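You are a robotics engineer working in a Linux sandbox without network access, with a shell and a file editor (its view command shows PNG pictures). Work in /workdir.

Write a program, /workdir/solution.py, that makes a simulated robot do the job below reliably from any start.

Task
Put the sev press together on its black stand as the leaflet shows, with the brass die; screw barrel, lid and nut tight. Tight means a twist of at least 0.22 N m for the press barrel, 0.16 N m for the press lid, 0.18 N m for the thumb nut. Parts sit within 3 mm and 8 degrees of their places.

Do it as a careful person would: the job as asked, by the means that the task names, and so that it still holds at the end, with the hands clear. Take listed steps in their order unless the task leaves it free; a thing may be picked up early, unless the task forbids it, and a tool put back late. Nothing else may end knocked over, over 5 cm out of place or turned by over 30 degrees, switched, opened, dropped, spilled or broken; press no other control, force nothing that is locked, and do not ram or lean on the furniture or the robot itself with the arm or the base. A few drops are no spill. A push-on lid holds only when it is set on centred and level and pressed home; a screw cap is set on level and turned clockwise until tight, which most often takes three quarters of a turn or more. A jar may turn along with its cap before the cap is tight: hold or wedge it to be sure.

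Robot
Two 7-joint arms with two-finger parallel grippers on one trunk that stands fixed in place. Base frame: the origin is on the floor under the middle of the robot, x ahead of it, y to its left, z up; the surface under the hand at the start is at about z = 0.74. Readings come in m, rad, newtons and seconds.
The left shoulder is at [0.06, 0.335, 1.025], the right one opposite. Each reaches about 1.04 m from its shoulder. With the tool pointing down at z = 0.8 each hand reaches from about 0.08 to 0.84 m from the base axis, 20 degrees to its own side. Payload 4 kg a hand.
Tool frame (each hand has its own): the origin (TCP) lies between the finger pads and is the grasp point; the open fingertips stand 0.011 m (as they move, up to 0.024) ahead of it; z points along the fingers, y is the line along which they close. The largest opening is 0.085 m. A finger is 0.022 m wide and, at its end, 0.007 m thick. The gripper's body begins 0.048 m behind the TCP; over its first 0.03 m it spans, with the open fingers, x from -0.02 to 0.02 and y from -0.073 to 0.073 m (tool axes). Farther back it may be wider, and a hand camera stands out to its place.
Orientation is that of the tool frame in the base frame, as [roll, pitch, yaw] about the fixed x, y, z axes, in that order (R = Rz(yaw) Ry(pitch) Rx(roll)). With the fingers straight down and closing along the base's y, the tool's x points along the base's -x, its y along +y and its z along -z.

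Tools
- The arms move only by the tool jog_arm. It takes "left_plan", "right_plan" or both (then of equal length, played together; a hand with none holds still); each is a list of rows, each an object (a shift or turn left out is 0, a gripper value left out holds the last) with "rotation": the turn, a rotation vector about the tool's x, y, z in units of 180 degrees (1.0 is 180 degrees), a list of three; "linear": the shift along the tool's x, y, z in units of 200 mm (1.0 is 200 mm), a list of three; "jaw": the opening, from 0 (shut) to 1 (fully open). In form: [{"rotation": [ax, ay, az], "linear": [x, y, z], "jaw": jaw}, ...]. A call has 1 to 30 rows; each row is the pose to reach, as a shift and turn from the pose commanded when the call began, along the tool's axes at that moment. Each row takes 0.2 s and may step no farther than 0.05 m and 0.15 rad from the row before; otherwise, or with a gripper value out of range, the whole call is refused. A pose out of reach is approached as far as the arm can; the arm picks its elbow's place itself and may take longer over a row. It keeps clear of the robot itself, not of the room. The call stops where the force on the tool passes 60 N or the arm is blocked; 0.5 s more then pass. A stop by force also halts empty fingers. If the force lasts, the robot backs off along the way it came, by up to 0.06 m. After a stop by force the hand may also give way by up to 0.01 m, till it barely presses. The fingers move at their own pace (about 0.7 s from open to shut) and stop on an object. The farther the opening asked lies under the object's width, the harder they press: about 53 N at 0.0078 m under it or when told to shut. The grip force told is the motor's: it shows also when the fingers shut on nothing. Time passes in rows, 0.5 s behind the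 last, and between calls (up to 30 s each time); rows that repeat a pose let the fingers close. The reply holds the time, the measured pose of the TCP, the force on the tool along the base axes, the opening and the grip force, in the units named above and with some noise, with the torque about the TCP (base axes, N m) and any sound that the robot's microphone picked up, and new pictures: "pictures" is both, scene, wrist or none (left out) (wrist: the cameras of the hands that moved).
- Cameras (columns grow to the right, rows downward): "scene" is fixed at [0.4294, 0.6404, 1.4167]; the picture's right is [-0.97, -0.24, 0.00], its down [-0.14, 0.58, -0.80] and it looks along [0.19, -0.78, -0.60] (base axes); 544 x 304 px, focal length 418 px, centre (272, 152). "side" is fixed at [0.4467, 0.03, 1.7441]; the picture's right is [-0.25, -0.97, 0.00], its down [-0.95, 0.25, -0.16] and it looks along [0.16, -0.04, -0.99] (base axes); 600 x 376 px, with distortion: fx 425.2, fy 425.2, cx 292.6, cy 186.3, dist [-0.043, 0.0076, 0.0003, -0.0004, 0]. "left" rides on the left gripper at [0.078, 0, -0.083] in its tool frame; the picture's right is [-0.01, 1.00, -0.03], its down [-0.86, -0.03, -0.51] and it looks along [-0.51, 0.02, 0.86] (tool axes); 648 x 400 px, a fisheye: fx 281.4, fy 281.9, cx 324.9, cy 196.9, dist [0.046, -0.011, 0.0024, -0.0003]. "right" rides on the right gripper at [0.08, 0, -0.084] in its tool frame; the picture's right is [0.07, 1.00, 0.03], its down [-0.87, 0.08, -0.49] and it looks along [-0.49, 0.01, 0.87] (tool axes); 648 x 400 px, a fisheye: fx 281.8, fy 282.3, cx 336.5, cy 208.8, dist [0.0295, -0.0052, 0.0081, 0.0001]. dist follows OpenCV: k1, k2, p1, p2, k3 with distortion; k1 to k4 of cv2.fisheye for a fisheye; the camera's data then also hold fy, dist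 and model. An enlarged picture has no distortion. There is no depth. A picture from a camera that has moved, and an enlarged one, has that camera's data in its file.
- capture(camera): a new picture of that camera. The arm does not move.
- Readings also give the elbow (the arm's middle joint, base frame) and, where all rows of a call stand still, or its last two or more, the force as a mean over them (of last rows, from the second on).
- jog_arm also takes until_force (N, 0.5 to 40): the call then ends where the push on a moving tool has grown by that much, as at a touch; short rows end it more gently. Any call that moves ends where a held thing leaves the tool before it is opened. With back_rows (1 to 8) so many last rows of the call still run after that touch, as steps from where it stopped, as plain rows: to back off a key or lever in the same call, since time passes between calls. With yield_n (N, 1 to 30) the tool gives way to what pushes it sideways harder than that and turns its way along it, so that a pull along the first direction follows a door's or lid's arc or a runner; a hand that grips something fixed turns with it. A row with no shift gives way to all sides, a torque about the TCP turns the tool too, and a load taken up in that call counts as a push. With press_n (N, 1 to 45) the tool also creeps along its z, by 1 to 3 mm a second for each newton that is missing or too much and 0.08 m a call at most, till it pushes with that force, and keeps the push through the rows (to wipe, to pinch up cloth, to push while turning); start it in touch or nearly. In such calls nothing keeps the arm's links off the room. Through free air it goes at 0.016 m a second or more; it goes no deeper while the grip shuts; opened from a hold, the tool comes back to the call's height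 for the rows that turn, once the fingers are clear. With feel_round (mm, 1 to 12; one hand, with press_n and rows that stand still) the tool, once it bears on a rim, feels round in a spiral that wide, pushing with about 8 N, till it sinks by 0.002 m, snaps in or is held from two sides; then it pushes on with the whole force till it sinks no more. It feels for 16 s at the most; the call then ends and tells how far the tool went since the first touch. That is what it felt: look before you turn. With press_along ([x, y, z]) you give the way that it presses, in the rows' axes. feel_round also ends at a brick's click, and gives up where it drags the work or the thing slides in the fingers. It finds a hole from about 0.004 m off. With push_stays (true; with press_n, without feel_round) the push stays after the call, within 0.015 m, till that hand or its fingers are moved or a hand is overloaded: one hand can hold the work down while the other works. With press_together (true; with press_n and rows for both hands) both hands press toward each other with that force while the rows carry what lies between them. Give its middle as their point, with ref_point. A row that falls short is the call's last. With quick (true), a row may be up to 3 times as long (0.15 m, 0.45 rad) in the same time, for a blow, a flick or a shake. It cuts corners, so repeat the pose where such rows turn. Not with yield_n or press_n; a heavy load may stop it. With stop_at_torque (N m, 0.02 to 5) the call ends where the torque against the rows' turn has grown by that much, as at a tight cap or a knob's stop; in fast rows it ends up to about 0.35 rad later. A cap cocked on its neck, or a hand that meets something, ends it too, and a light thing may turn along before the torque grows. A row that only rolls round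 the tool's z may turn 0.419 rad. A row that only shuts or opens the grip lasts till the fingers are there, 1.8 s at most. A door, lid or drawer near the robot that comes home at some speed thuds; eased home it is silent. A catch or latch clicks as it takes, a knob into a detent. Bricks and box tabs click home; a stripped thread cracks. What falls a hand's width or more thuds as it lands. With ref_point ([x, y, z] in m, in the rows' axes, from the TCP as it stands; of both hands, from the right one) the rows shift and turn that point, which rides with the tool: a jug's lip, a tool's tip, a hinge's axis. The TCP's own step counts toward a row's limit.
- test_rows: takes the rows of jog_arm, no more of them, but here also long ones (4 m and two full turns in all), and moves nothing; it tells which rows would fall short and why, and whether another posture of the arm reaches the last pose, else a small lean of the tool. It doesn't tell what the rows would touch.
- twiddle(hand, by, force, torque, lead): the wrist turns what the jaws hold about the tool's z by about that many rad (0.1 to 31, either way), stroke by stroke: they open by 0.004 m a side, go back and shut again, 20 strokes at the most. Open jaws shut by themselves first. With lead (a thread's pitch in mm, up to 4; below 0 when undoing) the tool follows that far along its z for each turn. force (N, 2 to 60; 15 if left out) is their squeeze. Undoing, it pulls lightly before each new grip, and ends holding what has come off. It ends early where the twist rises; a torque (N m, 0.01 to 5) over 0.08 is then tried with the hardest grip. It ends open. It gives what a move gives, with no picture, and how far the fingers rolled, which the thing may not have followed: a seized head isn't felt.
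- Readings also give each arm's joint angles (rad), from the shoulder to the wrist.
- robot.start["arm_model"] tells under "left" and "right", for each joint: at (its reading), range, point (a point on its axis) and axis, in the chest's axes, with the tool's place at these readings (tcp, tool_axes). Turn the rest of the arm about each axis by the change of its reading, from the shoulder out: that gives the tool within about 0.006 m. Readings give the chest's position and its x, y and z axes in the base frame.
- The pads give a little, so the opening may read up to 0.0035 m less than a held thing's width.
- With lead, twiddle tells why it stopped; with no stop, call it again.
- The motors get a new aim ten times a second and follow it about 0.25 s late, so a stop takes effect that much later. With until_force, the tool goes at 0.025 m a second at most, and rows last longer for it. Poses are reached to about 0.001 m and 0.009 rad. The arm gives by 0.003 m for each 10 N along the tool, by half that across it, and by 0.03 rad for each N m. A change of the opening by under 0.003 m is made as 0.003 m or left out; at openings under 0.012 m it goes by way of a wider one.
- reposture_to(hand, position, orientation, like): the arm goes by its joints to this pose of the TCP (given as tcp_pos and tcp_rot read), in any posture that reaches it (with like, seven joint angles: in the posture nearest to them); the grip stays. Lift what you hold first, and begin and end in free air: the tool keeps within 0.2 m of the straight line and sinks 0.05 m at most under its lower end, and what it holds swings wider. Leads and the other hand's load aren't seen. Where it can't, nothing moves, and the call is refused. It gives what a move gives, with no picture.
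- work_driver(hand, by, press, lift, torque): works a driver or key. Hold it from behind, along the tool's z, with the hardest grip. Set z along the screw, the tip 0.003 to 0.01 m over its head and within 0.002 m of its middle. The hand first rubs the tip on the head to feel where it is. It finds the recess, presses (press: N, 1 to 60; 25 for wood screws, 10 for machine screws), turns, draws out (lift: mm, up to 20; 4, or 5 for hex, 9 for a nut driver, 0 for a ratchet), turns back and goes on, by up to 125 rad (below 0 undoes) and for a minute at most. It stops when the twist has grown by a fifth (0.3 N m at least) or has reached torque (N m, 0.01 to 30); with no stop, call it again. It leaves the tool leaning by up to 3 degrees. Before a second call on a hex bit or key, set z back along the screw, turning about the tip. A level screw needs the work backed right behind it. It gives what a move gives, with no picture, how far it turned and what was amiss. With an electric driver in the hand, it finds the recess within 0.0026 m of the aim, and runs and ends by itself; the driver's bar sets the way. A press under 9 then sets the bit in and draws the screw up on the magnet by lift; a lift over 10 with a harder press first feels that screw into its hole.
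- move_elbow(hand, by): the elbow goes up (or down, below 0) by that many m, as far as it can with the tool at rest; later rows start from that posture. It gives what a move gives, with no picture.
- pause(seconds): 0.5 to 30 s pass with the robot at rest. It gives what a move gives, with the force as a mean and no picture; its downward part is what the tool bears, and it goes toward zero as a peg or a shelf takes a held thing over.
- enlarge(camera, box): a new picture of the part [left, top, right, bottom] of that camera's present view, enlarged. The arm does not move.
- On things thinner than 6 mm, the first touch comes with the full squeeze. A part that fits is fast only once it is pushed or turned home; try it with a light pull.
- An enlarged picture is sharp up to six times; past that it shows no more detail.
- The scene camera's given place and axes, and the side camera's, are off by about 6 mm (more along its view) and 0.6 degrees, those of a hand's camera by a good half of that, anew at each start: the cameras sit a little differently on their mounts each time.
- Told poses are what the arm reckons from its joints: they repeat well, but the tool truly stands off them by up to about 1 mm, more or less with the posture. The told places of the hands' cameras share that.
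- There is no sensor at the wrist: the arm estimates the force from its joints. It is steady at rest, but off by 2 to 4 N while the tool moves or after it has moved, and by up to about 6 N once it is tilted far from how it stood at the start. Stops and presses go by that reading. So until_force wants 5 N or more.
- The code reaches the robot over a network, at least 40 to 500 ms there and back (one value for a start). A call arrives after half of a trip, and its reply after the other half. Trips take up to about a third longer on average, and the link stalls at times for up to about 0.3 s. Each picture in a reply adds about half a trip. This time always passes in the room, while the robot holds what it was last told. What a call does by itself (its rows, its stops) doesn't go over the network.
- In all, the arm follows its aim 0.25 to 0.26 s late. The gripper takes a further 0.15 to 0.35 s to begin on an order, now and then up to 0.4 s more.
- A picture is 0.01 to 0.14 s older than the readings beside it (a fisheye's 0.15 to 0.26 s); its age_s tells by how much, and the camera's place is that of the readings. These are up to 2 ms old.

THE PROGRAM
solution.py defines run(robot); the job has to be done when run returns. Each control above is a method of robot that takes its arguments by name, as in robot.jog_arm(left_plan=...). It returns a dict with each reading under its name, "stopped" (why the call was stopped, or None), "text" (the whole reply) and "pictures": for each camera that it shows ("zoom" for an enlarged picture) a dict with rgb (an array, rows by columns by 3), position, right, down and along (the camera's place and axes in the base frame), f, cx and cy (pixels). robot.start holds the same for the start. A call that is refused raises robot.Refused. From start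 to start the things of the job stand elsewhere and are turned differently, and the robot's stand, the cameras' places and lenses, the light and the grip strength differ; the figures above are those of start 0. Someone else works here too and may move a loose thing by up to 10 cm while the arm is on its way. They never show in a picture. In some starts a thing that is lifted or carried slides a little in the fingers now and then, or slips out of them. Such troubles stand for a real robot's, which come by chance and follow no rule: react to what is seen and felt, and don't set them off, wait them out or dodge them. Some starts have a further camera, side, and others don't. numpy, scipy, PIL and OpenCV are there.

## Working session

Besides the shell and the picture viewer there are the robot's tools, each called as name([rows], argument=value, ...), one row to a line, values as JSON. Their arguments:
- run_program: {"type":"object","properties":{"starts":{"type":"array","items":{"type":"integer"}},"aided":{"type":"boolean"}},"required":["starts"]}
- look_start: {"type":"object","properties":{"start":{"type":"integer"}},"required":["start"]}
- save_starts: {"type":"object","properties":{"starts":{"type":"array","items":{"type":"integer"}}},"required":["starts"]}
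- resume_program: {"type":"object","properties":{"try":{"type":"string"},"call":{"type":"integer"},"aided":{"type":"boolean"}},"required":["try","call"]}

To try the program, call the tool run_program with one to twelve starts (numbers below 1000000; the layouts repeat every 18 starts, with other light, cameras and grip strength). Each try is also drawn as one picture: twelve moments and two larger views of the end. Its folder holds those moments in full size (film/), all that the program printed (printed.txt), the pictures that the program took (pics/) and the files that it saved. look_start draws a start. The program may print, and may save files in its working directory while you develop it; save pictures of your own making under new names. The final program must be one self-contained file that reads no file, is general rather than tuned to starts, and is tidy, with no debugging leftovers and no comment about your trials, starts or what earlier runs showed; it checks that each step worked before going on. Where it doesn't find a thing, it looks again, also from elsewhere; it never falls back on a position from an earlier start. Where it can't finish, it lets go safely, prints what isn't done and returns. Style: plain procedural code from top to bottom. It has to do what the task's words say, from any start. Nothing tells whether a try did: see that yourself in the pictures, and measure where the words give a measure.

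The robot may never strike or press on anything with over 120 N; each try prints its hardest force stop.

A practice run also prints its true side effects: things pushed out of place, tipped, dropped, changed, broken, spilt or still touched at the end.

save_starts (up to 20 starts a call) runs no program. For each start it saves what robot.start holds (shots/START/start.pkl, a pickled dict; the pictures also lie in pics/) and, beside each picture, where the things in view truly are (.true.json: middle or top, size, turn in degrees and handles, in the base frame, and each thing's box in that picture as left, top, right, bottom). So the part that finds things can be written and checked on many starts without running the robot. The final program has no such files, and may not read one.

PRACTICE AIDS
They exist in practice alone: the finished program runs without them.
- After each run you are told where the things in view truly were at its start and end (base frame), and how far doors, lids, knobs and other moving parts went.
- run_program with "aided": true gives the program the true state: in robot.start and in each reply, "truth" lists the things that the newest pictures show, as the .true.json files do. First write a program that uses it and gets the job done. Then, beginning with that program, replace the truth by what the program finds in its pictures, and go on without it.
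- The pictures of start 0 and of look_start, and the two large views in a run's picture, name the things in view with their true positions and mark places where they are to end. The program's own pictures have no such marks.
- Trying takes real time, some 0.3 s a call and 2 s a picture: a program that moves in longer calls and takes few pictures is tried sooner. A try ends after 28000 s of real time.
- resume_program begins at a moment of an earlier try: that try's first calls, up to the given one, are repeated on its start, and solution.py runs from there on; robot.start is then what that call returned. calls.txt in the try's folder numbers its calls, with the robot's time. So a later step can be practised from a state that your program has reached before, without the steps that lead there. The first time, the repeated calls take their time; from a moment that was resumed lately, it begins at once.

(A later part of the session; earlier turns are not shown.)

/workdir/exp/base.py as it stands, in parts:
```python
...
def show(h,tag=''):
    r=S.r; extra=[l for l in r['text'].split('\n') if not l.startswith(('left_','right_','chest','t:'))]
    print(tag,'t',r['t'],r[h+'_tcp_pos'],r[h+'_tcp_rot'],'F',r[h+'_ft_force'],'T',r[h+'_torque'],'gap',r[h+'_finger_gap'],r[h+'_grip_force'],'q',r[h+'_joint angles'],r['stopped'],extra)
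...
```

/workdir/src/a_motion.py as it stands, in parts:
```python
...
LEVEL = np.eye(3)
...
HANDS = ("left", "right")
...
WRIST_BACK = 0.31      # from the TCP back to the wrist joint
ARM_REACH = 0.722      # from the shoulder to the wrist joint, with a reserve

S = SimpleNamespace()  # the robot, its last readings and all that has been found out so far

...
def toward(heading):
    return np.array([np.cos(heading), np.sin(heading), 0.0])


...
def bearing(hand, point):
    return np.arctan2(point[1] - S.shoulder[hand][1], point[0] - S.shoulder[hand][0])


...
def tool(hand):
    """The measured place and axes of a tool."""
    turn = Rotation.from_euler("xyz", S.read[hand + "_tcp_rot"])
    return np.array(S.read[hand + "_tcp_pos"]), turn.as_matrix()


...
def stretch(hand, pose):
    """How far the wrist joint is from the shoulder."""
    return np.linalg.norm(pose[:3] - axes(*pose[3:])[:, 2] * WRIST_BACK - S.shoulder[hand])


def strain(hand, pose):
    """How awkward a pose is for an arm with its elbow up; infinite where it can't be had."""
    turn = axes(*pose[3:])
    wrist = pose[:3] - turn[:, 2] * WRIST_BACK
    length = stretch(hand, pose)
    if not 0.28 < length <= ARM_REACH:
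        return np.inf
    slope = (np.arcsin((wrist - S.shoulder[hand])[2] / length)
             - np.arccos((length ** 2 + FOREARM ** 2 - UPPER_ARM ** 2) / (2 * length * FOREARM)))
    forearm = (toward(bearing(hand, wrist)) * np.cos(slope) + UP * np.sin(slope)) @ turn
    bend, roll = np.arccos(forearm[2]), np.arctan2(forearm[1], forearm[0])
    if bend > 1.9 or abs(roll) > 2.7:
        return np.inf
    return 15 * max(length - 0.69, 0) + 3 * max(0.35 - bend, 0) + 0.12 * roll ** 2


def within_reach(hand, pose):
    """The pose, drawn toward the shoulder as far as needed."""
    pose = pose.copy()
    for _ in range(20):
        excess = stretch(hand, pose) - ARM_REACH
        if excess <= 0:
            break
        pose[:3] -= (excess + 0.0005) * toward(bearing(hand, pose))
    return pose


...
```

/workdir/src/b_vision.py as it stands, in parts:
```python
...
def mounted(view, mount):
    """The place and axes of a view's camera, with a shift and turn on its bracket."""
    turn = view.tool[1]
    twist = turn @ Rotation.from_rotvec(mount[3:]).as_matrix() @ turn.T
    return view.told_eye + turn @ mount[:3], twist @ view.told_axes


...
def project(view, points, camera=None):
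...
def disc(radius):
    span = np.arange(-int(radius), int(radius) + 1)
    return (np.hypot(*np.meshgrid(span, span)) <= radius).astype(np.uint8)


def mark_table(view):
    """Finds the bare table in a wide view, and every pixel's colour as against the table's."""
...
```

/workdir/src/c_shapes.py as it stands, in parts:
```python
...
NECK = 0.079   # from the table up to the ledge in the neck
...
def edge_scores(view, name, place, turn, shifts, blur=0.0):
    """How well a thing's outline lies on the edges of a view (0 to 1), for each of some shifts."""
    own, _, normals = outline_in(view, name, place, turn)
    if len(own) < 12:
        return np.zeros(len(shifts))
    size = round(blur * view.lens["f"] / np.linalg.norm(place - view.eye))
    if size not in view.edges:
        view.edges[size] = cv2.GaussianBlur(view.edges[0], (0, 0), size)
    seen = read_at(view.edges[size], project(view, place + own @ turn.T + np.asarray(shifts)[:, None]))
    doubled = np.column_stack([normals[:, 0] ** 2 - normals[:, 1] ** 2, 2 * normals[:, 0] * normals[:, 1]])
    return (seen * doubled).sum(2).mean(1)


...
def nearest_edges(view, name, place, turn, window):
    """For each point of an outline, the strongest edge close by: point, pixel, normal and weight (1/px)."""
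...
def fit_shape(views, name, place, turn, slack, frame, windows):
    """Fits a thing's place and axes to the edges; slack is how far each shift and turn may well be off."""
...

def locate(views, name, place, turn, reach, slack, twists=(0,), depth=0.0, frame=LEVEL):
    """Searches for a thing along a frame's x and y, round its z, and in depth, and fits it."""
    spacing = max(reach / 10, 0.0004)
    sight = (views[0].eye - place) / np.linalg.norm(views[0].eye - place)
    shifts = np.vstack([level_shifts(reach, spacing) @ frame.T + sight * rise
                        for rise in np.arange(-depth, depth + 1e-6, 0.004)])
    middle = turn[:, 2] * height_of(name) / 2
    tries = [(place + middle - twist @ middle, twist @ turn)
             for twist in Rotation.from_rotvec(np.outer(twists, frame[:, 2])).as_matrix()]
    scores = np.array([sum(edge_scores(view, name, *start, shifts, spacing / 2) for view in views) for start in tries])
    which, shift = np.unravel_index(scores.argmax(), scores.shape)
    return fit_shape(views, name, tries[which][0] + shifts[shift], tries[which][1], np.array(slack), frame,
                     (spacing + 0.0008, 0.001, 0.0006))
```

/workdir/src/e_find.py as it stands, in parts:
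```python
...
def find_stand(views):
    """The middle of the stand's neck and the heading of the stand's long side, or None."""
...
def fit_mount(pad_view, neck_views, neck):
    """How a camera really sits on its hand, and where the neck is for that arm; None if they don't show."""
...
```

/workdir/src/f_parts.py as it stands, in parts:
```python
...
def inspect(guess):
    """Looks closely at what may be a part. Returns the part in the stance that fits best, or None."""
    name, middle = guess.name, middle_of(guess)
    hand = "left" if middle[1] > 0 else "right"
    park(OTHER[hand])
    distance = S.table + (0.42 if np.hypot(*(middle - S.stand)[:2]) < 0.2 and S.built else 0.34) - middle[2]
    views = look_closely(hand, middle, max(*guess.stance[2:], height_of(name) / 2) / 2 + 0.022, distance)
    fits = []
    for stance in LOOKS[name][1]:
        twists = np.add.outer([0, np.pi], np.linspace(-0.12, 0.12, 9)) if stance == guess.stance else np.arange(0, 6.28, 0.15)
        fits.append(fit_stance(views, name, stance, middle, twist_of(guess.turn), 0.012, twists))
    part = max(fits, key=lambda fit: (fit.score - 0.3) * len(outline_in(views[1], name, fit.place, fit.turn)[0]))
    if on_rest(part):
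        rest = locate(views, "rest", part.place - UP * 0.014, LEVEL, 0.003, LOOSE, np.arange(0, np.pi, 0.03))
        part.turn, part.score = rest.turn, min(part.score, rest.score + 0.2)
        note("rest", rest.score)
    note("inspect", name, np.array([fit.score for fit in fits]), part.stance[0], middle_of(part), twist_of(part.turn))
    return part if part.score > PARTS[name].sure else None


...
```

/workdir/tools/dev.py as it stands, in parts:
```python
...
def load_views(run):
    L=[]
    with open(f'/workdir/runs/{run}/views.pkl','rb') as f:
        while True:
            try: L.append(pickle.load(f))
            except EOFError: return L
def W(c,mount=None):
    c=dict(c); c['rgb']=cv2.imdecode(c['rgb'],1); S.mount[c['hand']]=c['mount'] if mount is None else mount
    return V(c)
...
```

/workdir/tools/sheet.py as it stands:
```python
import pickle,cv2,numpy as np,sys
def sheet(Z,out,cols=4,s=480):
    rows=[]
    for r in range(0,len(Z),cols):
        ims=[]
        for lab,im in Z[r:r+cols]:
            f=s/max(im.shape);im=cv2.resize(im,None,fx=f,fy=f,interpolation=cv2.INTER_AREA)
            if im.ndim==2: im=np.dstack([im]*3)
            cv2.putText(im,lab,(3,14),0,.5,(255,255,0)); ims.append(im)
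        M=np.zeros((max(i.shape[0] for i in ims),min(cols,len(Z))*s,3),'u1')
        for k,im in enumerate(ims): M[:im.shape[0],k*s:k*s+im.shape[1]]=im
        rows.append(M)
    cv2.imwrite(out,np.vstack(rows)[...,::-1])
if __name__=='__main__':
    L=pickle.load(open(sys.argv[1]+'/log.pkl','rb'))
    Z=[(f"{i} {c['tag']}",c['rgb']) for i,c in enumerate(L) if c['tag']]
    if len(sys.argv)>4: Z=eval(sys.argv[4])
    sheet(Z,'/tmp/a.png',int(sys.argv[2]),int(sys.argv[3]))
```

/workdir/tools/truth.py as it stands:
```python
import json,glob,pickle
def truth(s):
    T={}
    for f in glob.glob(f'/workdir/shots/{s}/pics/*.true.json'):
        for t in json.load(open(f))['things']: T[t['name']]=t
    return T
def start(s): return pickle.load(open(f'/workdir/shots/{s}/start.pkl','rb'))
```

```bash
cd /workdir && cat tools/dev.py && ls tools exp runs | head -120 && cat /tmp/t9.py && df -h /workdir | tail -1 && du -sh runs
```

```text
import sys,pickle,glob,time; sys.path.insert(0,'/workdir/tools')
from truth import *
from sheet import sheet
for f in sorted(glob.glob('/workdir/src/[a-y]_*.py')): exec(compile(open(f).read(),f,'exec'))
np.set_printoptions(precision=2,suppress=True,linewidth=200)
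S.mount={h:np.zeros(6) for h in HANDS}
S.shoulder={h:np.array([.06,SIDE[h]*.33,1.025]) for h in HANDS}
def colimg(c): return np.clip(128*np.exp(np.dstack([c[...,0]+(2*c[...,1]+c[...,2])/3,c[...,0]+(c[...,2]-c[...,1])/3,c[...,0]-(c[...,1]+2*c[...,2])/3])),0,255).astype('u1')
def V(c): return make_view(c.get('hand') or c['cam'],c,c['tool'],c.get('gap',.085))
def draw(v,name,place,turn,im=None,col=(0,255,0)):
    im=(v.rgb**.7*5.3).clip(0,255).astype('u1') if im is None else im
    for q in outline_in(v,name,place,turn)[1]: cv2.circle(im,tuple(np.round(q*16).astype(int).tolist()),20,col,-1,cv2.LINE_AA,4)
    return im
I3=np.eye(3)
def note(*a): pass
NM={'fine sev die':'die','sealing ring':'ring','press barrel':'barrel','press plunger':'plunger','press lid':'lid','rubber buffer':'buffer','press handle':'handle','steel washer':'washer','thumb nut':'nut'}
MN={v:k for k,v in NM.items()}
def load_survey(s):
    D=pickle.load(open('/workdir/tools/cal.pkl','rb'))
    L=pickle.load(open(glob.glob(f'/workdir/runs/01[89]_start{s}/log.pkl')[0],'rb'))
    S.table=truth(s)['press lid']['foot_top_z'][0]
    for h in HANDS: S.mount[h]=D[s,h][0] if (s,h) in D else np.zeros(6)
    vs=[V(c) for c in L if c.get('tag','survey')=='survey'][:8]
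    for v in vs: mark_table(v)
    try: C=pickle.load(open('/tmp/stands2.pkl','rb'))
    except Exception: C={}
    if s not in C: C[s]=find_stand(vs); pickle.dump(C,open('/tmp/stands2.pkl','wb'))
    S.stand,S.long_side=C[s]; S.handle=S.long_side; S.heights=carve(vs)
    return vs
ALL=list(range(18))+[20,21,22,23]
def load_views(run):
    L=[]
    with open(f'/workdir/runs/{run}/views.pkl','rb') as f:
        while True:
            try: L.append(pickle.load(f))
            except EOFError: return L
def W(c,mount=None):
    c=dict(c); c['rgb']=cv2.imdecode(c['rgb'],1); S.mount[c['hand']]=c['mount'] if mount is None else mount
    return V(c)
def pic(v): return (v.rgb**.7*5.3).clip(0,255).astype('u1')
exp:
base.py
e1.py
e2.py
e3.py
e4.py
e5.py
e6.py
e7.py
e8.py
e9.py
log.py
s1.py
s2.py
s3.py
vis.py

runs:
002_start0
004_start0
005_start0
006_start0
007_start0
008_start0
009_start0
010_start0
011_start0
012_start0
013_start0
014_start0
015_start0
016_start0
017_start0
018_start0
018_start1
018_start10
018_start11
018_start2
018_start3
018_start4
018_start5
018_start6
018_start7
018_start8
018_start9
019_start12
019_start13
019_start14
019_start15
019_start16
019_start17
019_start20
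019_start21
019_start22
019_start23
020_start0
020_start1
020_start14
020_start16
020_start3
020_start8
021_start13

tools:
cal.pkl
dev.py
mont.py
parts.pkl
sheet.py
stands.pkl
truth.py
exec(open('tools/dev.py').read())
def can_follow(*a): return True
def park(h): pass
last=[None]
def note(*a): last[0]=a
S.foreign=[]; S.holds={}
for s in map(int,sys.argv[1:]):
    vs=load_survey(s); T=truth(s); S.stand=np.r_[S.stand[:2],S.table]; S.axis={h:S.stand for h in HANDS}
    S.aim={h:(rest_pose(h)[:3],axes(*rest_pose(h)[3:])) for h in HANDS}
    P={}
    for n in PARTS:
        if MN[n] not in T: continue
        C=np.array(T[MN[n]]['centre']); st=LOOKS[n][1][0]
        P[n]=fit_stance(steepest(vs,C,4),n,st,C,0,.004,np.arange(0,6.28,.06))
        if n=='washer': P[n].turn=spin(np.radians(T['steel washer']['yaw']+90))
    out=[]; t0=time.time()
    for i,n in enumerate(PARTS):
        if n not in P: continue
        S.built=list(PARTS)[:i]; S.lying={k:P[k] for k in('barrel','plunger') if k not in S.built and k in P}
        w=plan(P[n],True); tag=''
        if not w: w=plan(P[n],False); tag='SHIFT '
        out.append(f"{n[:3]} "+(f"{tag}{w[0][0]} c{last[0][4]:.1f} h{w[1][3]:.1f} l{w[1][4]:.2f}"+(f" r{w[1][5]:.2f}>h{w[2][3]:.1f} l{w[2][4]:.2f}" if n=='barrel' else '')+f" {last[0][7]*1e3:.0f}" if w else 'NONE!!'))
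    print(s,' | '.join(out),round(time.time()-t0),flush=True)
/dev/vda        252G  3.3G   78G   5% /
1.8G	runs
```

View /workdir/start0/pics/000_scene.png

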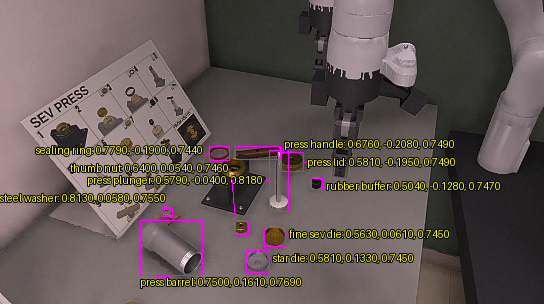

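```bash
cd /workdir && python - <<'EOF'
import re
def sub(f,a,b,n=1):
    s=open(f).read(); assert s.count(a)>=1,(f,a); open(f,'w').write(s.replace(a,b))
A='src/a_motion.py'
sub(A,"ARM_REACH = 0.722      # from the shoulder to the wrist joint, with a reserve\n",
"ARM_REACH = 0.722      # from the shoulder to the wrist joint, with a reserve\nARM_FOLDED = 0.4       # with the wrist joint nearer than this, the elbow swings out\n")
sub(A,"if not 0.28 < length <= ARM_REACH:","if not ARM_FOLDED - 0.07 < length <= ARM_REACH:")
sub(A,"return 15 * max(length - 0.69, 0) + 3","return 15 * max(length - 0.69, ARM_FOLDED + 0.02 - length, 0) + 3")
sub(A,'''    """The pose, drawn toward the shoulder as far as needed."""
    pose = pose.copy()
    for _ in range(20):
        excess = stretch(hand, pose) - ARM_REACH
        if excess <= 0:
            break
        pose[:3] -= (excess + 0.0005) * toward(bearing(hand, pose))
''','''    """The pose, shifted toward the shoulder or away from it as far as needed."""
    pose = pose.copy()
    for _ in range(20):
        length = stretch(hand, pose)
        excess = length - np.clip(length, ARM_FOLDED - 0.07, ARM_REACH)
        if excess == 0:
            break
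        pose[:3] -= (excess + 0.0005 * np.sign(excess)) * toward(bearing(hand, pose))
''')
C='src/c_shapes.py'
sub(C,'''        view.edges[size] = cv2.GaussianBlur(view.edges[0], (0, 0), size)
''','''        crest = view.slope / (cv2.dilate(view.slope, disc(2)) + 1e-9)
        view.edges[size] = cv2.GaussianBlur(view.edges[0] * crest[..., None] ** 2, (0, 0), size)
''')
sub(C,'''    which, shift = np.unravel_index(scores.argmax(), scores.shape)
    return fit_shape(views, name, tries[which][0] + shifts[shift], tries[which][1], np.array(slack), frame,
                     (spacing + 0.0008, 0.001, 0.0006))
''','''    fits = []
    for _ in range(seeds):
        which, shift = np.unravel_index(scores.argmax(), scores.shape)
        fits.append(fit_shape(views, name, tries[which][0] + shifts[shift], tries[which][1], np.array(slack), frame,
                              (spacing + 0.0008, 0.001, 0.0006)))
        scores[:, np.linalg.norm(np.cross(shifts - shifts[shift], sight), axis=1) < 1.6 * spacing] = -np.inf
    return max(fits, key=lambda fit: fit.score)
''')
sub(C,"twists=(0,), depth=0.0, frame=LEVEL):","twists=(0,), depth=0.0, frame=LEVEL, seeds=4):")
EOF
cat > /tmp/t10.py <<'EOF'
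exec(open('tools/dev.py').read())
def note(*a): print(*a)
for s in (0,1,3,8,14,16):
    L=load_views(f'020_start{s}')
    cal=[c for c in L if c['tag'][-2:][0]=='measure_up' or 'measure_up' in c['tag']]
    sv=[W(c,np.zeros(6)) for c in cal if 'survey' in c['tag']][:8]
    for v in sv: mark_table(v)
    S.table=.74
    neck,_=find_stand(sv)
    rest=[c for c in cal if 'survey' not in c['tag']]
    for h in HANDS:
        vs=[W(c,np.zeros(6)) for c in rest if c['hand']==h]
        t=time.time(); r=fit_mount(vs[0],vs[1:7],neck)
        print(s,h,r[0]*1e3,r[1]*1e3,round(time.time()-t,1))
    print('table',truth(s)['press lid']['foot_top_z'][0]+NECK)
EOF
python /tmp/t10.py
```

```text
stand [ 0.69 -0.06  0.82] 0.8463528292266749 0.7372443301761283
mount scores [0.93 0.93 0.96 0.82 0.92 0.98 0.93]
0 left [ 0.11 -0.67  1.6   1.24  2.24  2.42] [692.3  -59.75 819.13] 1.0
mount scores [0.84 0.86 0.94 0.98 0.98 0.98 0.98]
0 right [ -3.46  -1.74   5.07   0.45   4.82 -11.02] [692.25 -59.17 818.94] 1.0
table 0.819
stand [0.67 0.06 0.82] 0.8771434550805047 0.7219164116831285
mount scores [0.93 0.98 0.95 0.71 0.85 0.96 0.99]
1 left [ 3.69 -1.34 -3.08  4.56 -3.11 -6.53] [667.49  60.42 820.32] 0.9
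mount scores [0.92 0.96 0.99 0.99 0.99 0.99 0.99]
1 right [ 2.11 -0.86  1.23 -0.63 -2.32 -7.17] [667.67  60.41 819.68] 0.9
table 0.819
stand [0.66 0.   0.81] 0.8593928052647588 0.6856553925871334
mount scores [0.94 0.99 0.99 0.94 0.96 0.99 0.99]
3 left [ 4.46  1.05 -2.33 -0.56  5.25  2.49] [666.96   3.79 817.94] 0.9
mount scores [0.89 0.96 0.99 0.99 0.99 0.99 0.99]
3 right [ 2.4  -3.43 -2.19  8.85  0.87 -4.6 ] [666.08   4.54 818.35] 0.9
table 0.818
stand [0.74 0.01 0.83] 0.8632136569514948 0.7314503228043466
mount scores [0.93 0.9  0.98 0.94 0.94 0.98 0.9 ]
8 left [ 0.58 -1.97 -1.57 -5.44  0.17 -3.39] [743.95  11.96 828.15] 0.9
mount scores [0.89 0.97 0.94 0.99 0.99 0.68 0.99]
8 right [ 3.99  2.35 -0.08 -0.75 -3.37  1.33] [743.73  10.44 827.77] 0.9
table 0.828
stand [ 0.66 -0.05  0.81] 0.8181258059226371 0.7246508241240393
mount scores [0.94 0.98 0.98 0.92 0.93 0.98 0.62]
14 left [-2.18 -1.16  1.69  5.39  4.7  -2.14] [664.05 -47.2  812.51] 0.9
mount scores [0.93 0.79 0.94 0.97 0.98 0.98 0.99]
14 right [ 2.18  0.31 -0.45 -2.13 -3.    2.33] [663.71 -46.76 813.06] 0.9
table 0.813
stand [0.63 0.06 0.82] 0.7626376247780845 0.6673935991380879
mount scores [0.93 0.99 0.98 0.9  0.94 0.98 0.99]
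16 left [ 2.89  2.02 -0.02 -3.23  1.16 -1.16] [635.11  58.29 827.51] 0.9
mount scores [0.93 0.96 0.99 0.99 0.99 0.99 0.99]
16 right [-0.85 -2.07  4.24 -2.15  4.71 -2.06] [634.11  57.48 827.16] 1.0
table 0.827
```

```bash
cd /workdir && cat > tools/ed.py <<'EOF'
import re
def sub(f,a,b):
    f='/workdir/src/'+[x for x in __import__('os').listdir('/workdir/src') if x.startswith(f+'_')][0] if len(f)==1 else f
    s=open(f).read(); assert s.count(a)==1,(f,s.count(a),a); open(f,'w').write(s.replace(a,b))
def setdef(name,text):
    import glob
    for f in glob.glob('/workdir/src/*.py'):
        s=open(f).read()
        m=re.search(r'^def '+name+r'\(.*?(?=\n\n\n|\n*\Z)',s,re.S|re.M)
        if m:
            t=text.strip('\n')
            if t: s=s[:m.start()]+t+s[m.end():]
            else: s=s[:m.start()].rstrip('\n')+s[m.end():]
            open(f,'w').write(s); return
    raise KeyError(name)
EOF
python - <<'EOF'
exec(open('/workdir/tools/ed.py').read())
setdef('fit_mount','''
def fit_mount(pad_view, neck_views, neck):
    """How a camera really sits on its hand, and where the neck is for that arm; None if they don't show."""
    still = [0.004, 0.004, 0.01, 0.003, 0.003, 0.003]
    slack = np.array([0.004, 0.003, 0.006, 0.006, 0.006, 0.006])
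    pad_view.clear[:] = 1

    def misfit(values, found):
        out = [values[:6]]
        for view, (own, pixels, normals, weights) in found:
            points = view.tool[0] + own @ view.tool[1].T if view is pad_view else neck + values[6:] / 1000 + own
            off = project(view, points, mounted(view, values[:6] * slack)) - pixels
            out.append((off * normals).sum(1) * weights * (0.5 if view is pad_view else 0.25))
        return np.concatenate(out)

    values = np.zeros(9)
    for reach, depth in ((0.014, 0.024), (0.003, 0)):
        pads = locate([pad_view], "pads", *pad_view.tool, reach, still, depth=depth)
        necks = [locate([view], "neck", neck + values[6:] / 1000, LEVEL, reach, still, depth=depth) for view in neck_views]
        least = max(0.85 * max(fit.score for fit in necks), 0.5)
        note("mount scores", np.array([fit.score for fit in [pads] + necks]))
        found = [(view, nearest_edges(view, fit.name, fit.place, fit.turn, 0.0006))
                 for view, fit in zip([pad_view] + neck_views, [pads] + necks) if fit.score > (0.5 if fit is pads else least)]
        if len(found) < 4:
            return None
        values = least_squares(misfit, values, args=(found,), loss="soft_l1").x
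        for view in [pad_view] + neck_views:
            view.eye, view.axes = mounted(view, values[:6] * slack)
    return values[:6] * slack, neck + values[6:] / 1000
''')
EOF
python /tmp/t10.py | grep -v stand
```

```text
mount scores [0.93 0.93 0.96 0.82 0.92 0.98 0.93]
mount scores [0.93 0.93 0.96 0.9  0.92 0.98 0.93]
0 left [ 0.1  -0.61  1.59  1.39  2.32  2.8 ] [692.31 -59.78 818.99] 1.6
mount scores [0.84 0.86 0.94 0.98 0.98 0.98 0.98]
mount scores [0.86 0.88 0.94 0.98 0.98 0.98 0.98]
0 right [ -3.43  -1.74   5.07   0.59   4.7  -11.13] [692.24 -59.17 818.84] 1.4
table 0.819
mount scores [0.93 0.98 0.95 0.71 0.85 0.96 0.99]
mount scores [0.93 0.98 0.95 0.81 0.85 0.96 0.99]
1 left [ 3.66 -1.61 -3.1   3.83 -3.04 -8.37] [667.48  60.46 820.16] 1.5
mount scores [0.92 0.96 0.99 0.99 0.99 0.99 0.99]
mount scores [0.92 0.96 0.99 0.99 0.99 0.99 0.99]
1 right [ 2.13 -0.89  1.24 -0.72 -2.36 -7.17] [667.67  60.41 819.66] 1.4
table 0.819
mount scores [0.94 0.99 0.99 0.94 0.96 0.99 0.99]
mount scores [0.94 0.99 0.99 0.94 0.96 0.99 0.99]
3 left [ 4.48  1.04 -2.34 -0.61  5.18  2.5 ] [666.96   3.79 817.88] 1.5
mount scores [0.89 0.96 0.99 0.99 0.99 0.99 0.99]
mount scores [0.88 0.96 0.99 0.99 0.99 0.99 0.99]
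3 right [ 2.42 -3.44 -2.14  8.94  0.67 -4.79] [666.08   4.54 818.31] 1.5
table 0.818
mount scores [0.93 0.9  0.98 0.94 0.94 0.98 0.9 ]
mount scores [0.93 0.9  0.98 0.95 0.94 0.98 0.9 ]
8 left [ 0.59 -1.96 -1.58 -5.4   0.16 -3.35] [743.95  11.95 828.15] 1.5
mount scores [0.89 0.97 0.94 0.99 0.99 0.68 0.99]
mount scores [0.89 0.97 0.94 0.99 0.99 0.99 0.99]
8 right [ 4.1   2.28 -0.09 -0.54 -4.21  0.46] [743.56  10.49 828.3 ] 1.4
table 0.828
mount scores [0.94 0.98 0.98 0.92 0.93 0.98 0.62]
mount scores [0.94 0.98 0.98 0.92 0.93 0.98 0.98]
14 left [-2.2  -1.12  1.72  5.97  4.79 -2.18] [664.06 -47.12 813.63] 1.4
mount scores [0.93 0.79 0.94 0.97 0.98 0.98 0.99]
mount scores [0.93 0.88 0.94 0.97 0.98 0.98 0.99]
14 right [ 2.21  0.32 -0.45 -1.94 -3.28  2.22] [663.66 -46.77 812.81] 1.4
table 0.813
mount scores [0.93 0.99 0.98 0.9  0.94 0.98 0.99]
mount scores [0.93 0.99 0.98 0.9  0.94 0.98 0.99]
16 left [ 2.89  2.02 -0.02 -3.23  1.14 -1.18] [635.11  58.29 827.5 ] 1.3
mount scores [0.93 0.96 0.99 0.99 0.99 0.99 0.99]
mount scores [0.93 0.96 0.99 0.99 0.99 0.99 0.99]
16 right [-0.86 -2.06  4.24 -2.11  4.72 -2.02] [634.11  57.48 827.16] 1.4
table 0.827
```

```bash
cd /workdir && grep -n -i "ring" exp/e*.py | grep -v string | head -30; grep -h -A40 "===== ring" runs/020_start0/log.txt | cut -c1-200 | head -60
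```

```text
exp/e1.py:19:    for n,r in (('sealing ring',.04),('press handle',.07),('press lid',.04),('rubber buffer',.03)):
exp/e3.py:2:    begin(robot); h='right'; n='sealing ring'
exp/e4.py:22:    move(h,(p+[0,0,-.02],R),step=.0015,until_force=7); sh(h,'down'); tr(h,n,'sealing ring');zoom(h,neck+[0,0,.12],.04,'down'); zoom('scene',neck+[0,0,.06],.12,'down')
exp/e5.py:13:    move(h,(p+[0,0,-.02],R),step=.0015,until_force=7); sh(h,'down'); tr(h,n,'sealing ring');zoom(h,neck+[0,0,.12],.04,'down'); zoom('scene',neck+[0,0,.06],.12,'down')
c76 v44 t188 ===== ring real 186 cpu 38
c81 v52 t203 guess ring 0 [0.7805 -0.189 0.7441] 0.7576 0.7576
c84 v53 t217    true ring [0.779, -0.19, 0.744] 0 43
c86 v54 t220    true ring [0.779, -0.19, 0.744] 0 43
c86 v54 t220 inspect ring [0.7137] 0 [0.7801 -0.1897 0.7441] -0
c86 v54 t220 plan ring True right 0.1452 [0.7779 -0.1902 0.7642 0.1993 0.3 0] [0.6902 -0.0601 0.884 0.4111 0.3001 0] 0.0219
c87 v54 t220 test every row is in reach
c88 v54 t220 test every row is in reach
c90 v55 t225    true ring [0.779, -0.19, 0.744] 0 43
c90 v55 t225 last look ring 0.6668 [-0.8883 0.3751 -0.1424]
c94 v55 t229 settle 3 [-0.0994 -0.219 -0.8414]
c96 v55 t232 grip ring 0.0524 0.8
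c98 v56 t235    true ring [0.779, -0.191, 0.744] 0 43
c98 v56 t235 aim die 0.7701 [-0.0675 0.204 0.093]
c100 v57 t237    true ring [0.779, -0.191, 0.744] 0 43
c100 v57 t237 load ring 0.1979 0.3172 0.052
c100 v57 t237 TROUBLE the ring does not show in the fingers
c112 v65 t267 guess ring 0 [0.7799 -0.1898 0.7436] 0.7597 0.7597
c115 v66 t282    true ring [0.779, -0.191, 0.744] 0 43
c117 v67 t285    true ring [0.779, -0.191, 0.744] 0 43
c117 v67 t285 inspect ring [0.8642] 0 [0.7796 -0.1899 0.7436] 0.0007
c117 v67 t285 plan ring True right 0.1451 [0.7773 -0.1904 0.7637 0.1992 0.3 0] [0.6902 -0.0601 0.884 0.4111 0.2999 0] 0.0223
c118 v67 t285 test every row is in reach
c119 v67 t285 test every row is in reach
c121 v68 t290    true ring [0.779, -0.191, 0.744] 0 43
c121 v68 t290 last look ring 0.6395 [-0.9715 0.1004 -0.1114]
c122 v68 t291 settle 0 [-0.1246 0.3243 0.0905]
c124 v68 t294 grip ring 0.0524 1.6
c126 v69 t297    true ring [0.744, -0.175, 0.754] 22 49
c126 v69 t297 aim die 0.767 [-0.1889 0.3682 0.1362]
c128 v70 t299    true ring [0.744, -0.175, 0.754] 22 49
c128 v70 t299 load ring 0.1855 0.3107 0.052
c128 v70 t299 TROUBLE the ring does not show in the fingers
c140 v78 t331 guess ring 0 [0.7459 -0.1734 0.7444] 0.5742 0.5742
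c144 v79 t351    true ring [0.744, -0.175, 0.754] 22 49
c146 v80 t354    true ring [0.744, -0.175, 0.754] 22 49
c146 v80 t354 inspect ring [0.4122] 0 [0.7445 -0.1745 0.7443] -0
c146 v80 t354 guess ring 0 [0.5914 0.2727 0.7445] 0.6836 0.4734
c149 v81 t360    true ring [0.744, -0.175, 0.754] 22 49
c151 v82 t364    true ring [0.744, -0.175, 0.754] 22 49
c151 v82 t364 inspect ring [0.3925] 0 [0.5926 0.2735 0.7444] 0.0006
```

```bash
cd /workdir && cat exp/e3.py exp/e4.py exp/e5.py; for r in 006 007 008 009; do echo == $r; cut -c1-220 runs/${r}_start0/printed.txt | head -24; done
```

```text
def run(robot):
    begin(robot); h='right'; n='sealing ring'
    neck=np.array([0.692,-0.0595,0.823]); tr(h,n)
    D=T(n); R=lean(h,D,0.15)
    move(h,(D+[0,0,.17],R),jaw=.066)
    exact(h,D+[0,0,.03]-R[:,2]*tip(.053),R)
    exact(h,D+[0,0,-.001]-R[:,2]*tip(.053),R); sh(h,'at')
    for g in (.0535,.050,.046,.058,.052):
        grip(h,g); sh(h,f'grip {g}'); tr(h,n); print(S.truth[n]['size']); zoom(h,D,.04,f'g {g}')
    p0=pose(h)[0]; off=R.T@(D-p0)
    move(h,(p0+[0,0,.13],R)); tr(h,n); sh(h); zoom(h,pose(h)[0]+R@off,.04,'held')
    R=lean(h,neck,.15); p=neck+[0,0,.004]-R@off
    move(h,(p+[0,0,.04],R)); exact(h,p+[0,0,.012],R); sh(h); tr(h,n); zoom(h,neck+[0,0,.01],.045,'over')
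    move(h,(p+[0,0,-.005],R),step=.001,until_force=6); sh(h,'down'); tr(h,n); zoom(h,neck,.045,'down'); zoom('scene',neck,.05,'down')
    grip(h,.064); move(h,(p+[0,0,.05],R)); tr(h,n,'fine sev die'); zoom(h,neck,.045,'down'); zoom('scene',neck,.05,'down')
    dump()
def run(robot):
    begin(robot); h='left'; n='press barrel'
    neck=np.array([0.692,-0.0595,0.822]); tr('right',n)
    move('right',(neck+[0,0,.15],hand(.4,.2)),([.45,-.4,1.05],hand(0,0)))
    D=T(n); top=np.radians(156); R=hand(top+np.pi,0.05)
    move(h,([.5,.3,1.0],R),(D+[0,0,.1],R),(D+[0,0,.01],R),jaw=.075); sh(h)
    grip(h,.044); sh(h,'grip'); tr(h,n); zoom(h,D,.08,'g')
    F=np.array([.42,.15,D[2]]); top2=-1.7; R2=hand(top2+np.pi,.05)
    move(h,(D+[0,0,.12],R),(F+[0,0,.12],R2),(F+[0,0,.02],R2)); sh(h); tr(h,n)
    move(h,(F,R2),step=.002,until_force=6); sh(h,'set')
    grip(h,.075); move(h,(F+[0,0,.12],R2)); tr(h,n); note(robot.pause(seconds=2)); tr(h,n)
    D=T(n); top2=np.radians(S.truth[n]['yaw']); ax=dirv(top2)*np.cos(.05)-UP*np.sin(.05)
    G=D+ax*.022; a=np.radians(43); R=hand(top2,-a); p=G-R[:,2]*.008
    move(h,(G+[0,0,.15],hand(0,0)),(G+[0,0,.15],hand(top2,0)),(p+[0,0,.08],R),(p,R)); show(h,'at')
    grip(h,.044); sh(h,'grip'); tr(h,n); zoom(h,G+ax*.04,.04,'held'); zoom('scene',G+[0,-.05,.05],.2,'g'); zoom('side',G+[0,-.05,.05],.2,'g')
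    p0,R0=pose(h); off=R0.T@(T(n)-ax*.0595-p0)
    t=np.pi/2+.05-a
    move(h,(p+[0,0,.15],R),(p+[.1,0,.28],hand(top2,t*.3))); show(h)
    R=lean(h,neck,t); p=neck-R@off
    move(h,(p+[0,0.05,.1],R),(p+[0,0,.04],R)); exact(h,p+[0,0,.015],R); show(h); tr(h,n); zoom(h,neck+[0,0,.134],.04,'over'); zoom('scene',neck+[0,0,.06],.12,'over')
    print(pose(h)[0]+pose(h)[1]@off)
    move(h,(p+[0,0,-.02],R),step=.0015,until_force=7); sh(h,'down'); tr(h,n,'sealing ring');zoom(h,neck+[0,0,.12],.04,'down'); zoom('scene',neck+[0,0,.06],.12,'down')
    print(pose(h)[0]+pose(h)[1]@off)
    dump()
def run(robot):
    begin(robot); h='left'; n='press barrel'
    neck=np.array([0.692,-0.0595,0.822]); tr(h,n)
    D=T(n); top2=-1.7; ax=dirv(top2)*np.cos(.05)-UP*np.sin(.05); a=np.radians(43)
    p0,R0=pose(h); off=R0.T@(T(n)-ax*.0595-p0); p=p0
    t=np.pi/2+.05-a
    move(h,(p+[0,0,.08],R0)); sh(h); tr(h,n)
    move(h,(p+[0,0,.11],hand(top2,0))); sh(h); tr(h,n)
    move(h,(p+[0.1,0,.13],hand(-1.2,t))); sh(h); tr(h,n)
    R=lean(h,neck,t); p=neck-R@off
    move(h,(p+[0,0.1,.04],R),(p+[0,0,.04],R)); exact(h,p+[0,0,.015],R); show(h); tr(h,n); zoom(h,neck+[0,0,.134],.04,'over'); zoom('scene',neck+[0,0,.12],.14,'over');zoom('side',neck+[0,0,.12],.14,'over')
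    print(pose(h)[0]+pose(h)[1]@off)
    move(h,(p+[0,0,-.02],R),step=.0015,until_force=7); sh(h,'down'); tr(h,n,'sealing ring');zoom(h,neck+[0,0,.12],.04,'down'); zoom('scene',neck+[0,0,.06],.12,'down')
    print(pose(h)[0]+pose(h)[1]@off)
    dump()
== 006
 t 12.2 [ 600.3 -350.4  789.4] F [-1.2, 0.5, 0.9] T [0.04, -0.21, 0.1] gap 0.0852 0.1 
corr t 13.1 [ 600.2 -349.   790.8] F [-1.3, 0.4, 1.1] T [0.07, -0.25, 0.02] gap 0.0852 0.2 
corr t 13.9 [ 600.4 -350.2  789.8] F [-1.2, 0.4, 1.2] T [0.05, -0.23, 0.1] gap 0.0852 0.1 
corr t 14.8 [ 599.3 -350.4  789.6] F [-1.3, 0.2, 0.9] T [0.1, -0.18, 0.02] gap 0.0852 0.0 
y+.2 t 15.6 [ 599.4 -350.4  789.7] F [-1.3, 0.2, 0.9] T [0.1, -0.17, 0.03] gap 0.0852 0.0 
y+.2 t 16.4 [ 599.4 -350.4  789.7] F [-1.2, 0.3, 0.9] T [0.09, -0.16, 0.03] gap 0.0852 0.1 
y+.2 t 17.3 [ 599.4 -350.3  789.7] F [-1.2, 0.3, 0.8] T [0.09, -0.16, 0.03] gap 0.0852 0.0 
y+.2 t 18.1 [ 599.4 -350.4  789.7] F [-1.1, 0.3, 0.8] T [0.09, -0.15, 0.02] gap 0.0852 0.1 
y+.2 t 18.9 [ 599.7 -351.3  789.8] F [-1.2, 0.1, 1.0] T [0.17, -0.14, -0.02] gap 0.0852 0.1 
y-.2 t 19.8 [ 599.6 -351.3  789.6] F [-1.2, 0.1, 1.0] T [0.17, -0.15, -0.02] gap 0.0852 0.0 
y-.2 t 20.6 [ 599.4 -350.4  789.7] F [-1.3, -0.2, 0.8] T [0.21, -0.26, -0.01] gap 0.0852 0.1 
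y-.2 t 21.5 [ 599.5 -350.4  790. ] F [-1.3, -0.3, 0.8] T [0.23, -0.27, -0.01] gap 0.0852 0.0 
y-.2 t 22.3 [ 599.5 -350.4  789.9] F [-1.3, -0.3, 0.8] T [0.23, -0.27, -0.01] gap 0.0852 0.0 
y-.2 t 23.2 [ 599.5 -350.4  789.9] F [-1.3, -0.3, 0.8] T [0.23, -0.27, -0.01] gap 0.0852 0.0 
pre 0.085 0 t 24.1 [ 600.3 -349.4  775.4] F [-0.2, 0.4, 1.2] T [0.15, -0.06, 0.0] gap 0.0852 0.1 
touch t 28.0 [ 600.1 -350.6  750.5] F [-1.3, -0.6, 3.0] T [0.26, -0.13, 0.09] gap 0.0852 0.4 ["stopped in row 16 (right hand): the force on the tool changed by as much as was asked; the commanded pose now lies on the row
rest t 29.1 [ 600.3 -350.5  750.5] F [-0.9, -0.5, 2.4] T [0.25, -0.14, 0.1] gap 0.0852 0.4 
null row t 30.0 [ 600.3 -350.5  750.5] F [-0.9, -0.4, 2.4] T [0.25, -0.14, 0.1] gap 0.0852 0.7 
up5 t 30.8 [ 599.4 -350.7  755. ] F [-1.0, -0.4, 1.9] T [0.2, -0.11, 0.07] gap 0.0852 0.1 
pre 0.06 0 t 32.1 [ 600.3 -350.1  775.4] F [0.1, -0.7, 0.9] T [0.27, -0.06, 0.01] gap 0.06 0.0 
touch t 35.2 [ 600.  -350.2  758.4] F [0.2, -0.6, 1.2] T [0.31, 0.0, 0.09] gap 0.0604 0.2 ["stopped in row 12 (right hand): the force on the tool changed by as much as was asked; the commanded pose now lies on the row's 
rest t 36.4 [ 600.2 -350.1  758.4] F [0.5, -0.6, 0.7] T [0.31, 0.01, 0.1] gap 0.0604 0.1 
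null row t 37.2 [ 600.2 -350.1  758.4] F [0.4, -0.5, 0.7] T [0.3, -0.01, 0.09] gap 0.0604 0.0 
up5 t 38.1 [ 600.3 -350.1  763.5] F [0.7, 0.3, 0.0] T [0.16, 0.03, -0.07] gap 0.0604 0.0 
== 007
   TRUE sealing ring [0.779, -0.19, 0.744] 43.0 0 [0.74, 0.748]
at t 113.7 [ 776.1 -190.3  763.8] F [0.6, 0.3, 1.0] T [0.14, 0.17, -0.04] gap 0.066 0.2 
grip 0.0535 t 114.9 [ 776.1 -190.2  763.8] F [0.5, 0.4, 1.1] T [0.12, 0.16, -0.04] gap 0.054 0.0 
   TRUE sealing ring [0.779, -0.19, 0.744] 43.0 0 [0.74, 0.748]
[0.054, 0.054, 0.008]
grip 0.05 t 116.7 [ 776.2 -190.3  763.9] F [0.7, 0.4, 1.3] T [0.11, 0.16, -0.03] gap 0.0508 1.1 
   TRUE sealing ring [0.779, -0.19, 0.744] 43.0 0 [0.74, 0.748]
[0.054, 0.054, 0.008]
grip 0.046 t 118.1 [ 776.1 -190.5  763.9] F [0.6, 0.0, 1.9] T [0.09, 0.15, 0.01] gap 0.0456 1.1 
   TRUE sealing ring [0.779, -0.191, 0.744] 43.0 0 [0.74, 0.748]
[0.054, 0.054, 0.008]
grip 0.058 t 119.7 [ 776.  -190.4  763.7] F [0.5, 0.2, 1.4] T [0.11, 0.18, 0.01] gap 0.0584 0.0 
   TRUE sealing ring [0.779, -0.191, 0.744] 44.0 0 [0.74, 0.748]
[0.054, 0.054, 0.008]
grip 0.052 t 121.3 [ 776.  -190.3  763.7] F [0.5, 0.2, 1.4] T [0.1, 0.17, 0.01] gap 0.0528 0.6 
   TRUE sealing ring [0.779, -0.191, 0.744] 44.0 0 [0.74, 0.748]
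[0.054, 0.054, 0.008]
   TRUE sealing ring [0.779, -0.191, 0.875] 44.0 0 [0.871, 0.879]
 t 123.0 [ 775.5 -191.7  894. ] F [0.0, -1.0, 0.3] T [0.35, -0.11, 0.13] gap 0.0528 0.1 
 t 129.2 [688.  -60.1 858.9] F [0.3, -1.0, 1.2] T [0.27, 0.07, 0.18] gap 0.0528 0.8 
   TRUE sealing ring [0.691, -0.059, 0.84] 56.0 0 [0.835, 0.844]
down t 133.9 [688.9 -60.2 842.3] F [0.3, -1.3, 3.3] T [0.4, 0.1, 0.21] gap 0.0528 0.8 
   TRUE sealing ring [0.692, -0.059, 0.826] 56.0 0 [0.822, 0.83]
   TRUE sealing ring [0.692, -0.059, 0.826] 56.0 0 [0.822, 0.83]
== 008
   TRUE press barrel [0.75, 0.161, 0.769] 156.0 93 [0.735, 0.803]
 t 144.8 [751.4 161.4 781.1] F [0.5, 0.1, 0.6] T [-0.08, 0.01, -0.07] gap 0.0752 0.1 
grip t 146.8 [749.5 161.3 780. ] F [-1.5, -1.1, -0.2] T [0.13, -0.07, 0.09] gap 0.0508 41.0 
   TRUE press barrel [0.75, 0.161, 0.769] 163.0 93 [0.735, 0.803]
 t 151.8 [420.4 149.9 789. ] F [-0.7, -0.9, -2.3] T [0.16, 0.04, 0.12] gap 0.0508 41.6 
   TRUE press barrel [0.42, 0.151, 0.778] -88.0 93 [0.744, 0.812]
set t 154.5 [420.8 149.2 779.8] F [-1.1, -0.5, -4.0] T [0.03, -0.12, -0.01] gap 0.0508 41.1 ["stopped in row 8 (left hand): the force on the tool changed by as much as was asked; the commanded pose now lies on the row's 
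   TRUE press barrel [0.423, 0.15, 0.769] -38.0 93 [0.732, 0.805]
   TRUE press barrel [0.423, 0.15, 0.769] -38.0 93 [0.732, 0.805]
at t 165.8 [0.4438, 0.1333, 0.773] [3.133, 0.754, -0.667] F [2.5, -0.4, -2.0] T [0.22, 0.51, 0.32] gap 0.0756 0.0 q [0.482, 1.183, -0.117, 1.03, 0.168, 1.689, 0.047] None ["left joints allow a turn about the tool's z of:
grip t 167.3 [444.  133.5 773.4] F [1.8, -0.3, -1.9] T [0.33, 0.38, 0.32] gap 0.0444 0.0 
   TRUE press barrel [0.349, 0.22, 0.769] -37.0 93 [0.723, 0.815]
 t 171.6 [0.5445, 0.1349, 1.0543] [3.138, -0.264, -0.66] F [-0.7, -0.7, -0.3] T [0.08, -0.14, -0.15] gap 0.0444 0.0 q [0.173, 0.349, -0.222, 1.449, -0.003, 1.1, 0.288] None ["left joints allow a turn about the tool's z o
 t 179.3 [0.6764, -0.0626, 1.0242] [-3.142, -0.868, -0.548] F [-2.7, 0.1, 0.4] T [0.24, -0.17, -0.06] gap 0.0444 0.0 q [0.572, 0.557, 0.0, 1.538, 0.106, 0.18, -0.12] None ["left joints allow a turn about the tool's z of:
   TRUE press barrel [0.349, 0.22, 0.769] -37.0 93 [0.723, 0.815]
[ 0.69106547 -0.05968392  0.83700002]
down t 185.4 [676.6 -62.5 988.7] F [-2.3, -1.3, 0.9] T [0.28, -0.28, 0.44] gap 0.0444 0.1 
   TRUE press barrel [0.349, 0.22, 0.769] -37.0 93 [0.723, 0.815]
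   TRUE sealing ring [0.692, -0.059, 0.826] 56.0 0 [0.822, 0.83]
[ 0.69126547 -0.05958392  0.80150002]
== 009
   TRUE press barrel [0.423, 0.15, 0.769] -38.0 93 [0.732, 0.805]
at t 168.3 [0.4197, 0.1218, 0.7733] [-3.138, 0.754, -1.693] F [1.2, -0.4, -0.2] T [0.34, 0.49, 0.43] gap 0.0752 0.0 q [0.796, 1.004, -0.173, 1.525, 0.665, 1.311, 0.353] None ["left joints allow a turn about the tool's z 
grip t 170.3 [419.5 122.  773.5] F [1.7, -0.3, -0.4] T [0.33, 0.54, 0.39] gap 0.0508 36.5 
   TRUE press barrel [0.423, 0.15, 0.768] -36.0 93 [0.732, 0.805]
 t 174.8 [0.52, 0.1229, 1.0536] [-3.141, -0.262, -1.696] F [-1.9, -1.0, 1.0] T [0.11, -0.33, -0.08] gap 0.0444 0.1 q [-0.012, 0.476, -0.457, 1.295, -0.051, 1.342, 1.314] stopped in row 12 (left hand): the held thing left
 t 182.0 [0.6857, -0.0561, 0.9242] [3.136, -0.869, -0.553] F [-3.2, -0.7, 2.0] T [0.45, -0.19, 0.2] gap 0.0444 0.1 q [0.504, 0.714, -0.068, 1.634, -0.344, -0.079, 0.374] None ["left joints allow a turn about the tool's z
   TRUE press barrel [0.537, 0.016, 0.768] -3.0 93 [0.722, 0.814]
[ 0.69130212 -0.05986848  0.83678062]
down t 188.2 [685.9 -55.9 888.9] F [-2.8, -0.8, 0.4] T [0.18, -0.5, 0.15] gap 0.0444 0.0 
   TRUE press barrel [0.537, 0.016, 0.768] -3.0 93 [0.722, 0.814]
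   TRUE sealing ring [0.692, -0.059, 0.826] 56.0 0 [0.822, 0.83]
[ 0.69150965 -0.05965726  0.80148062]
```

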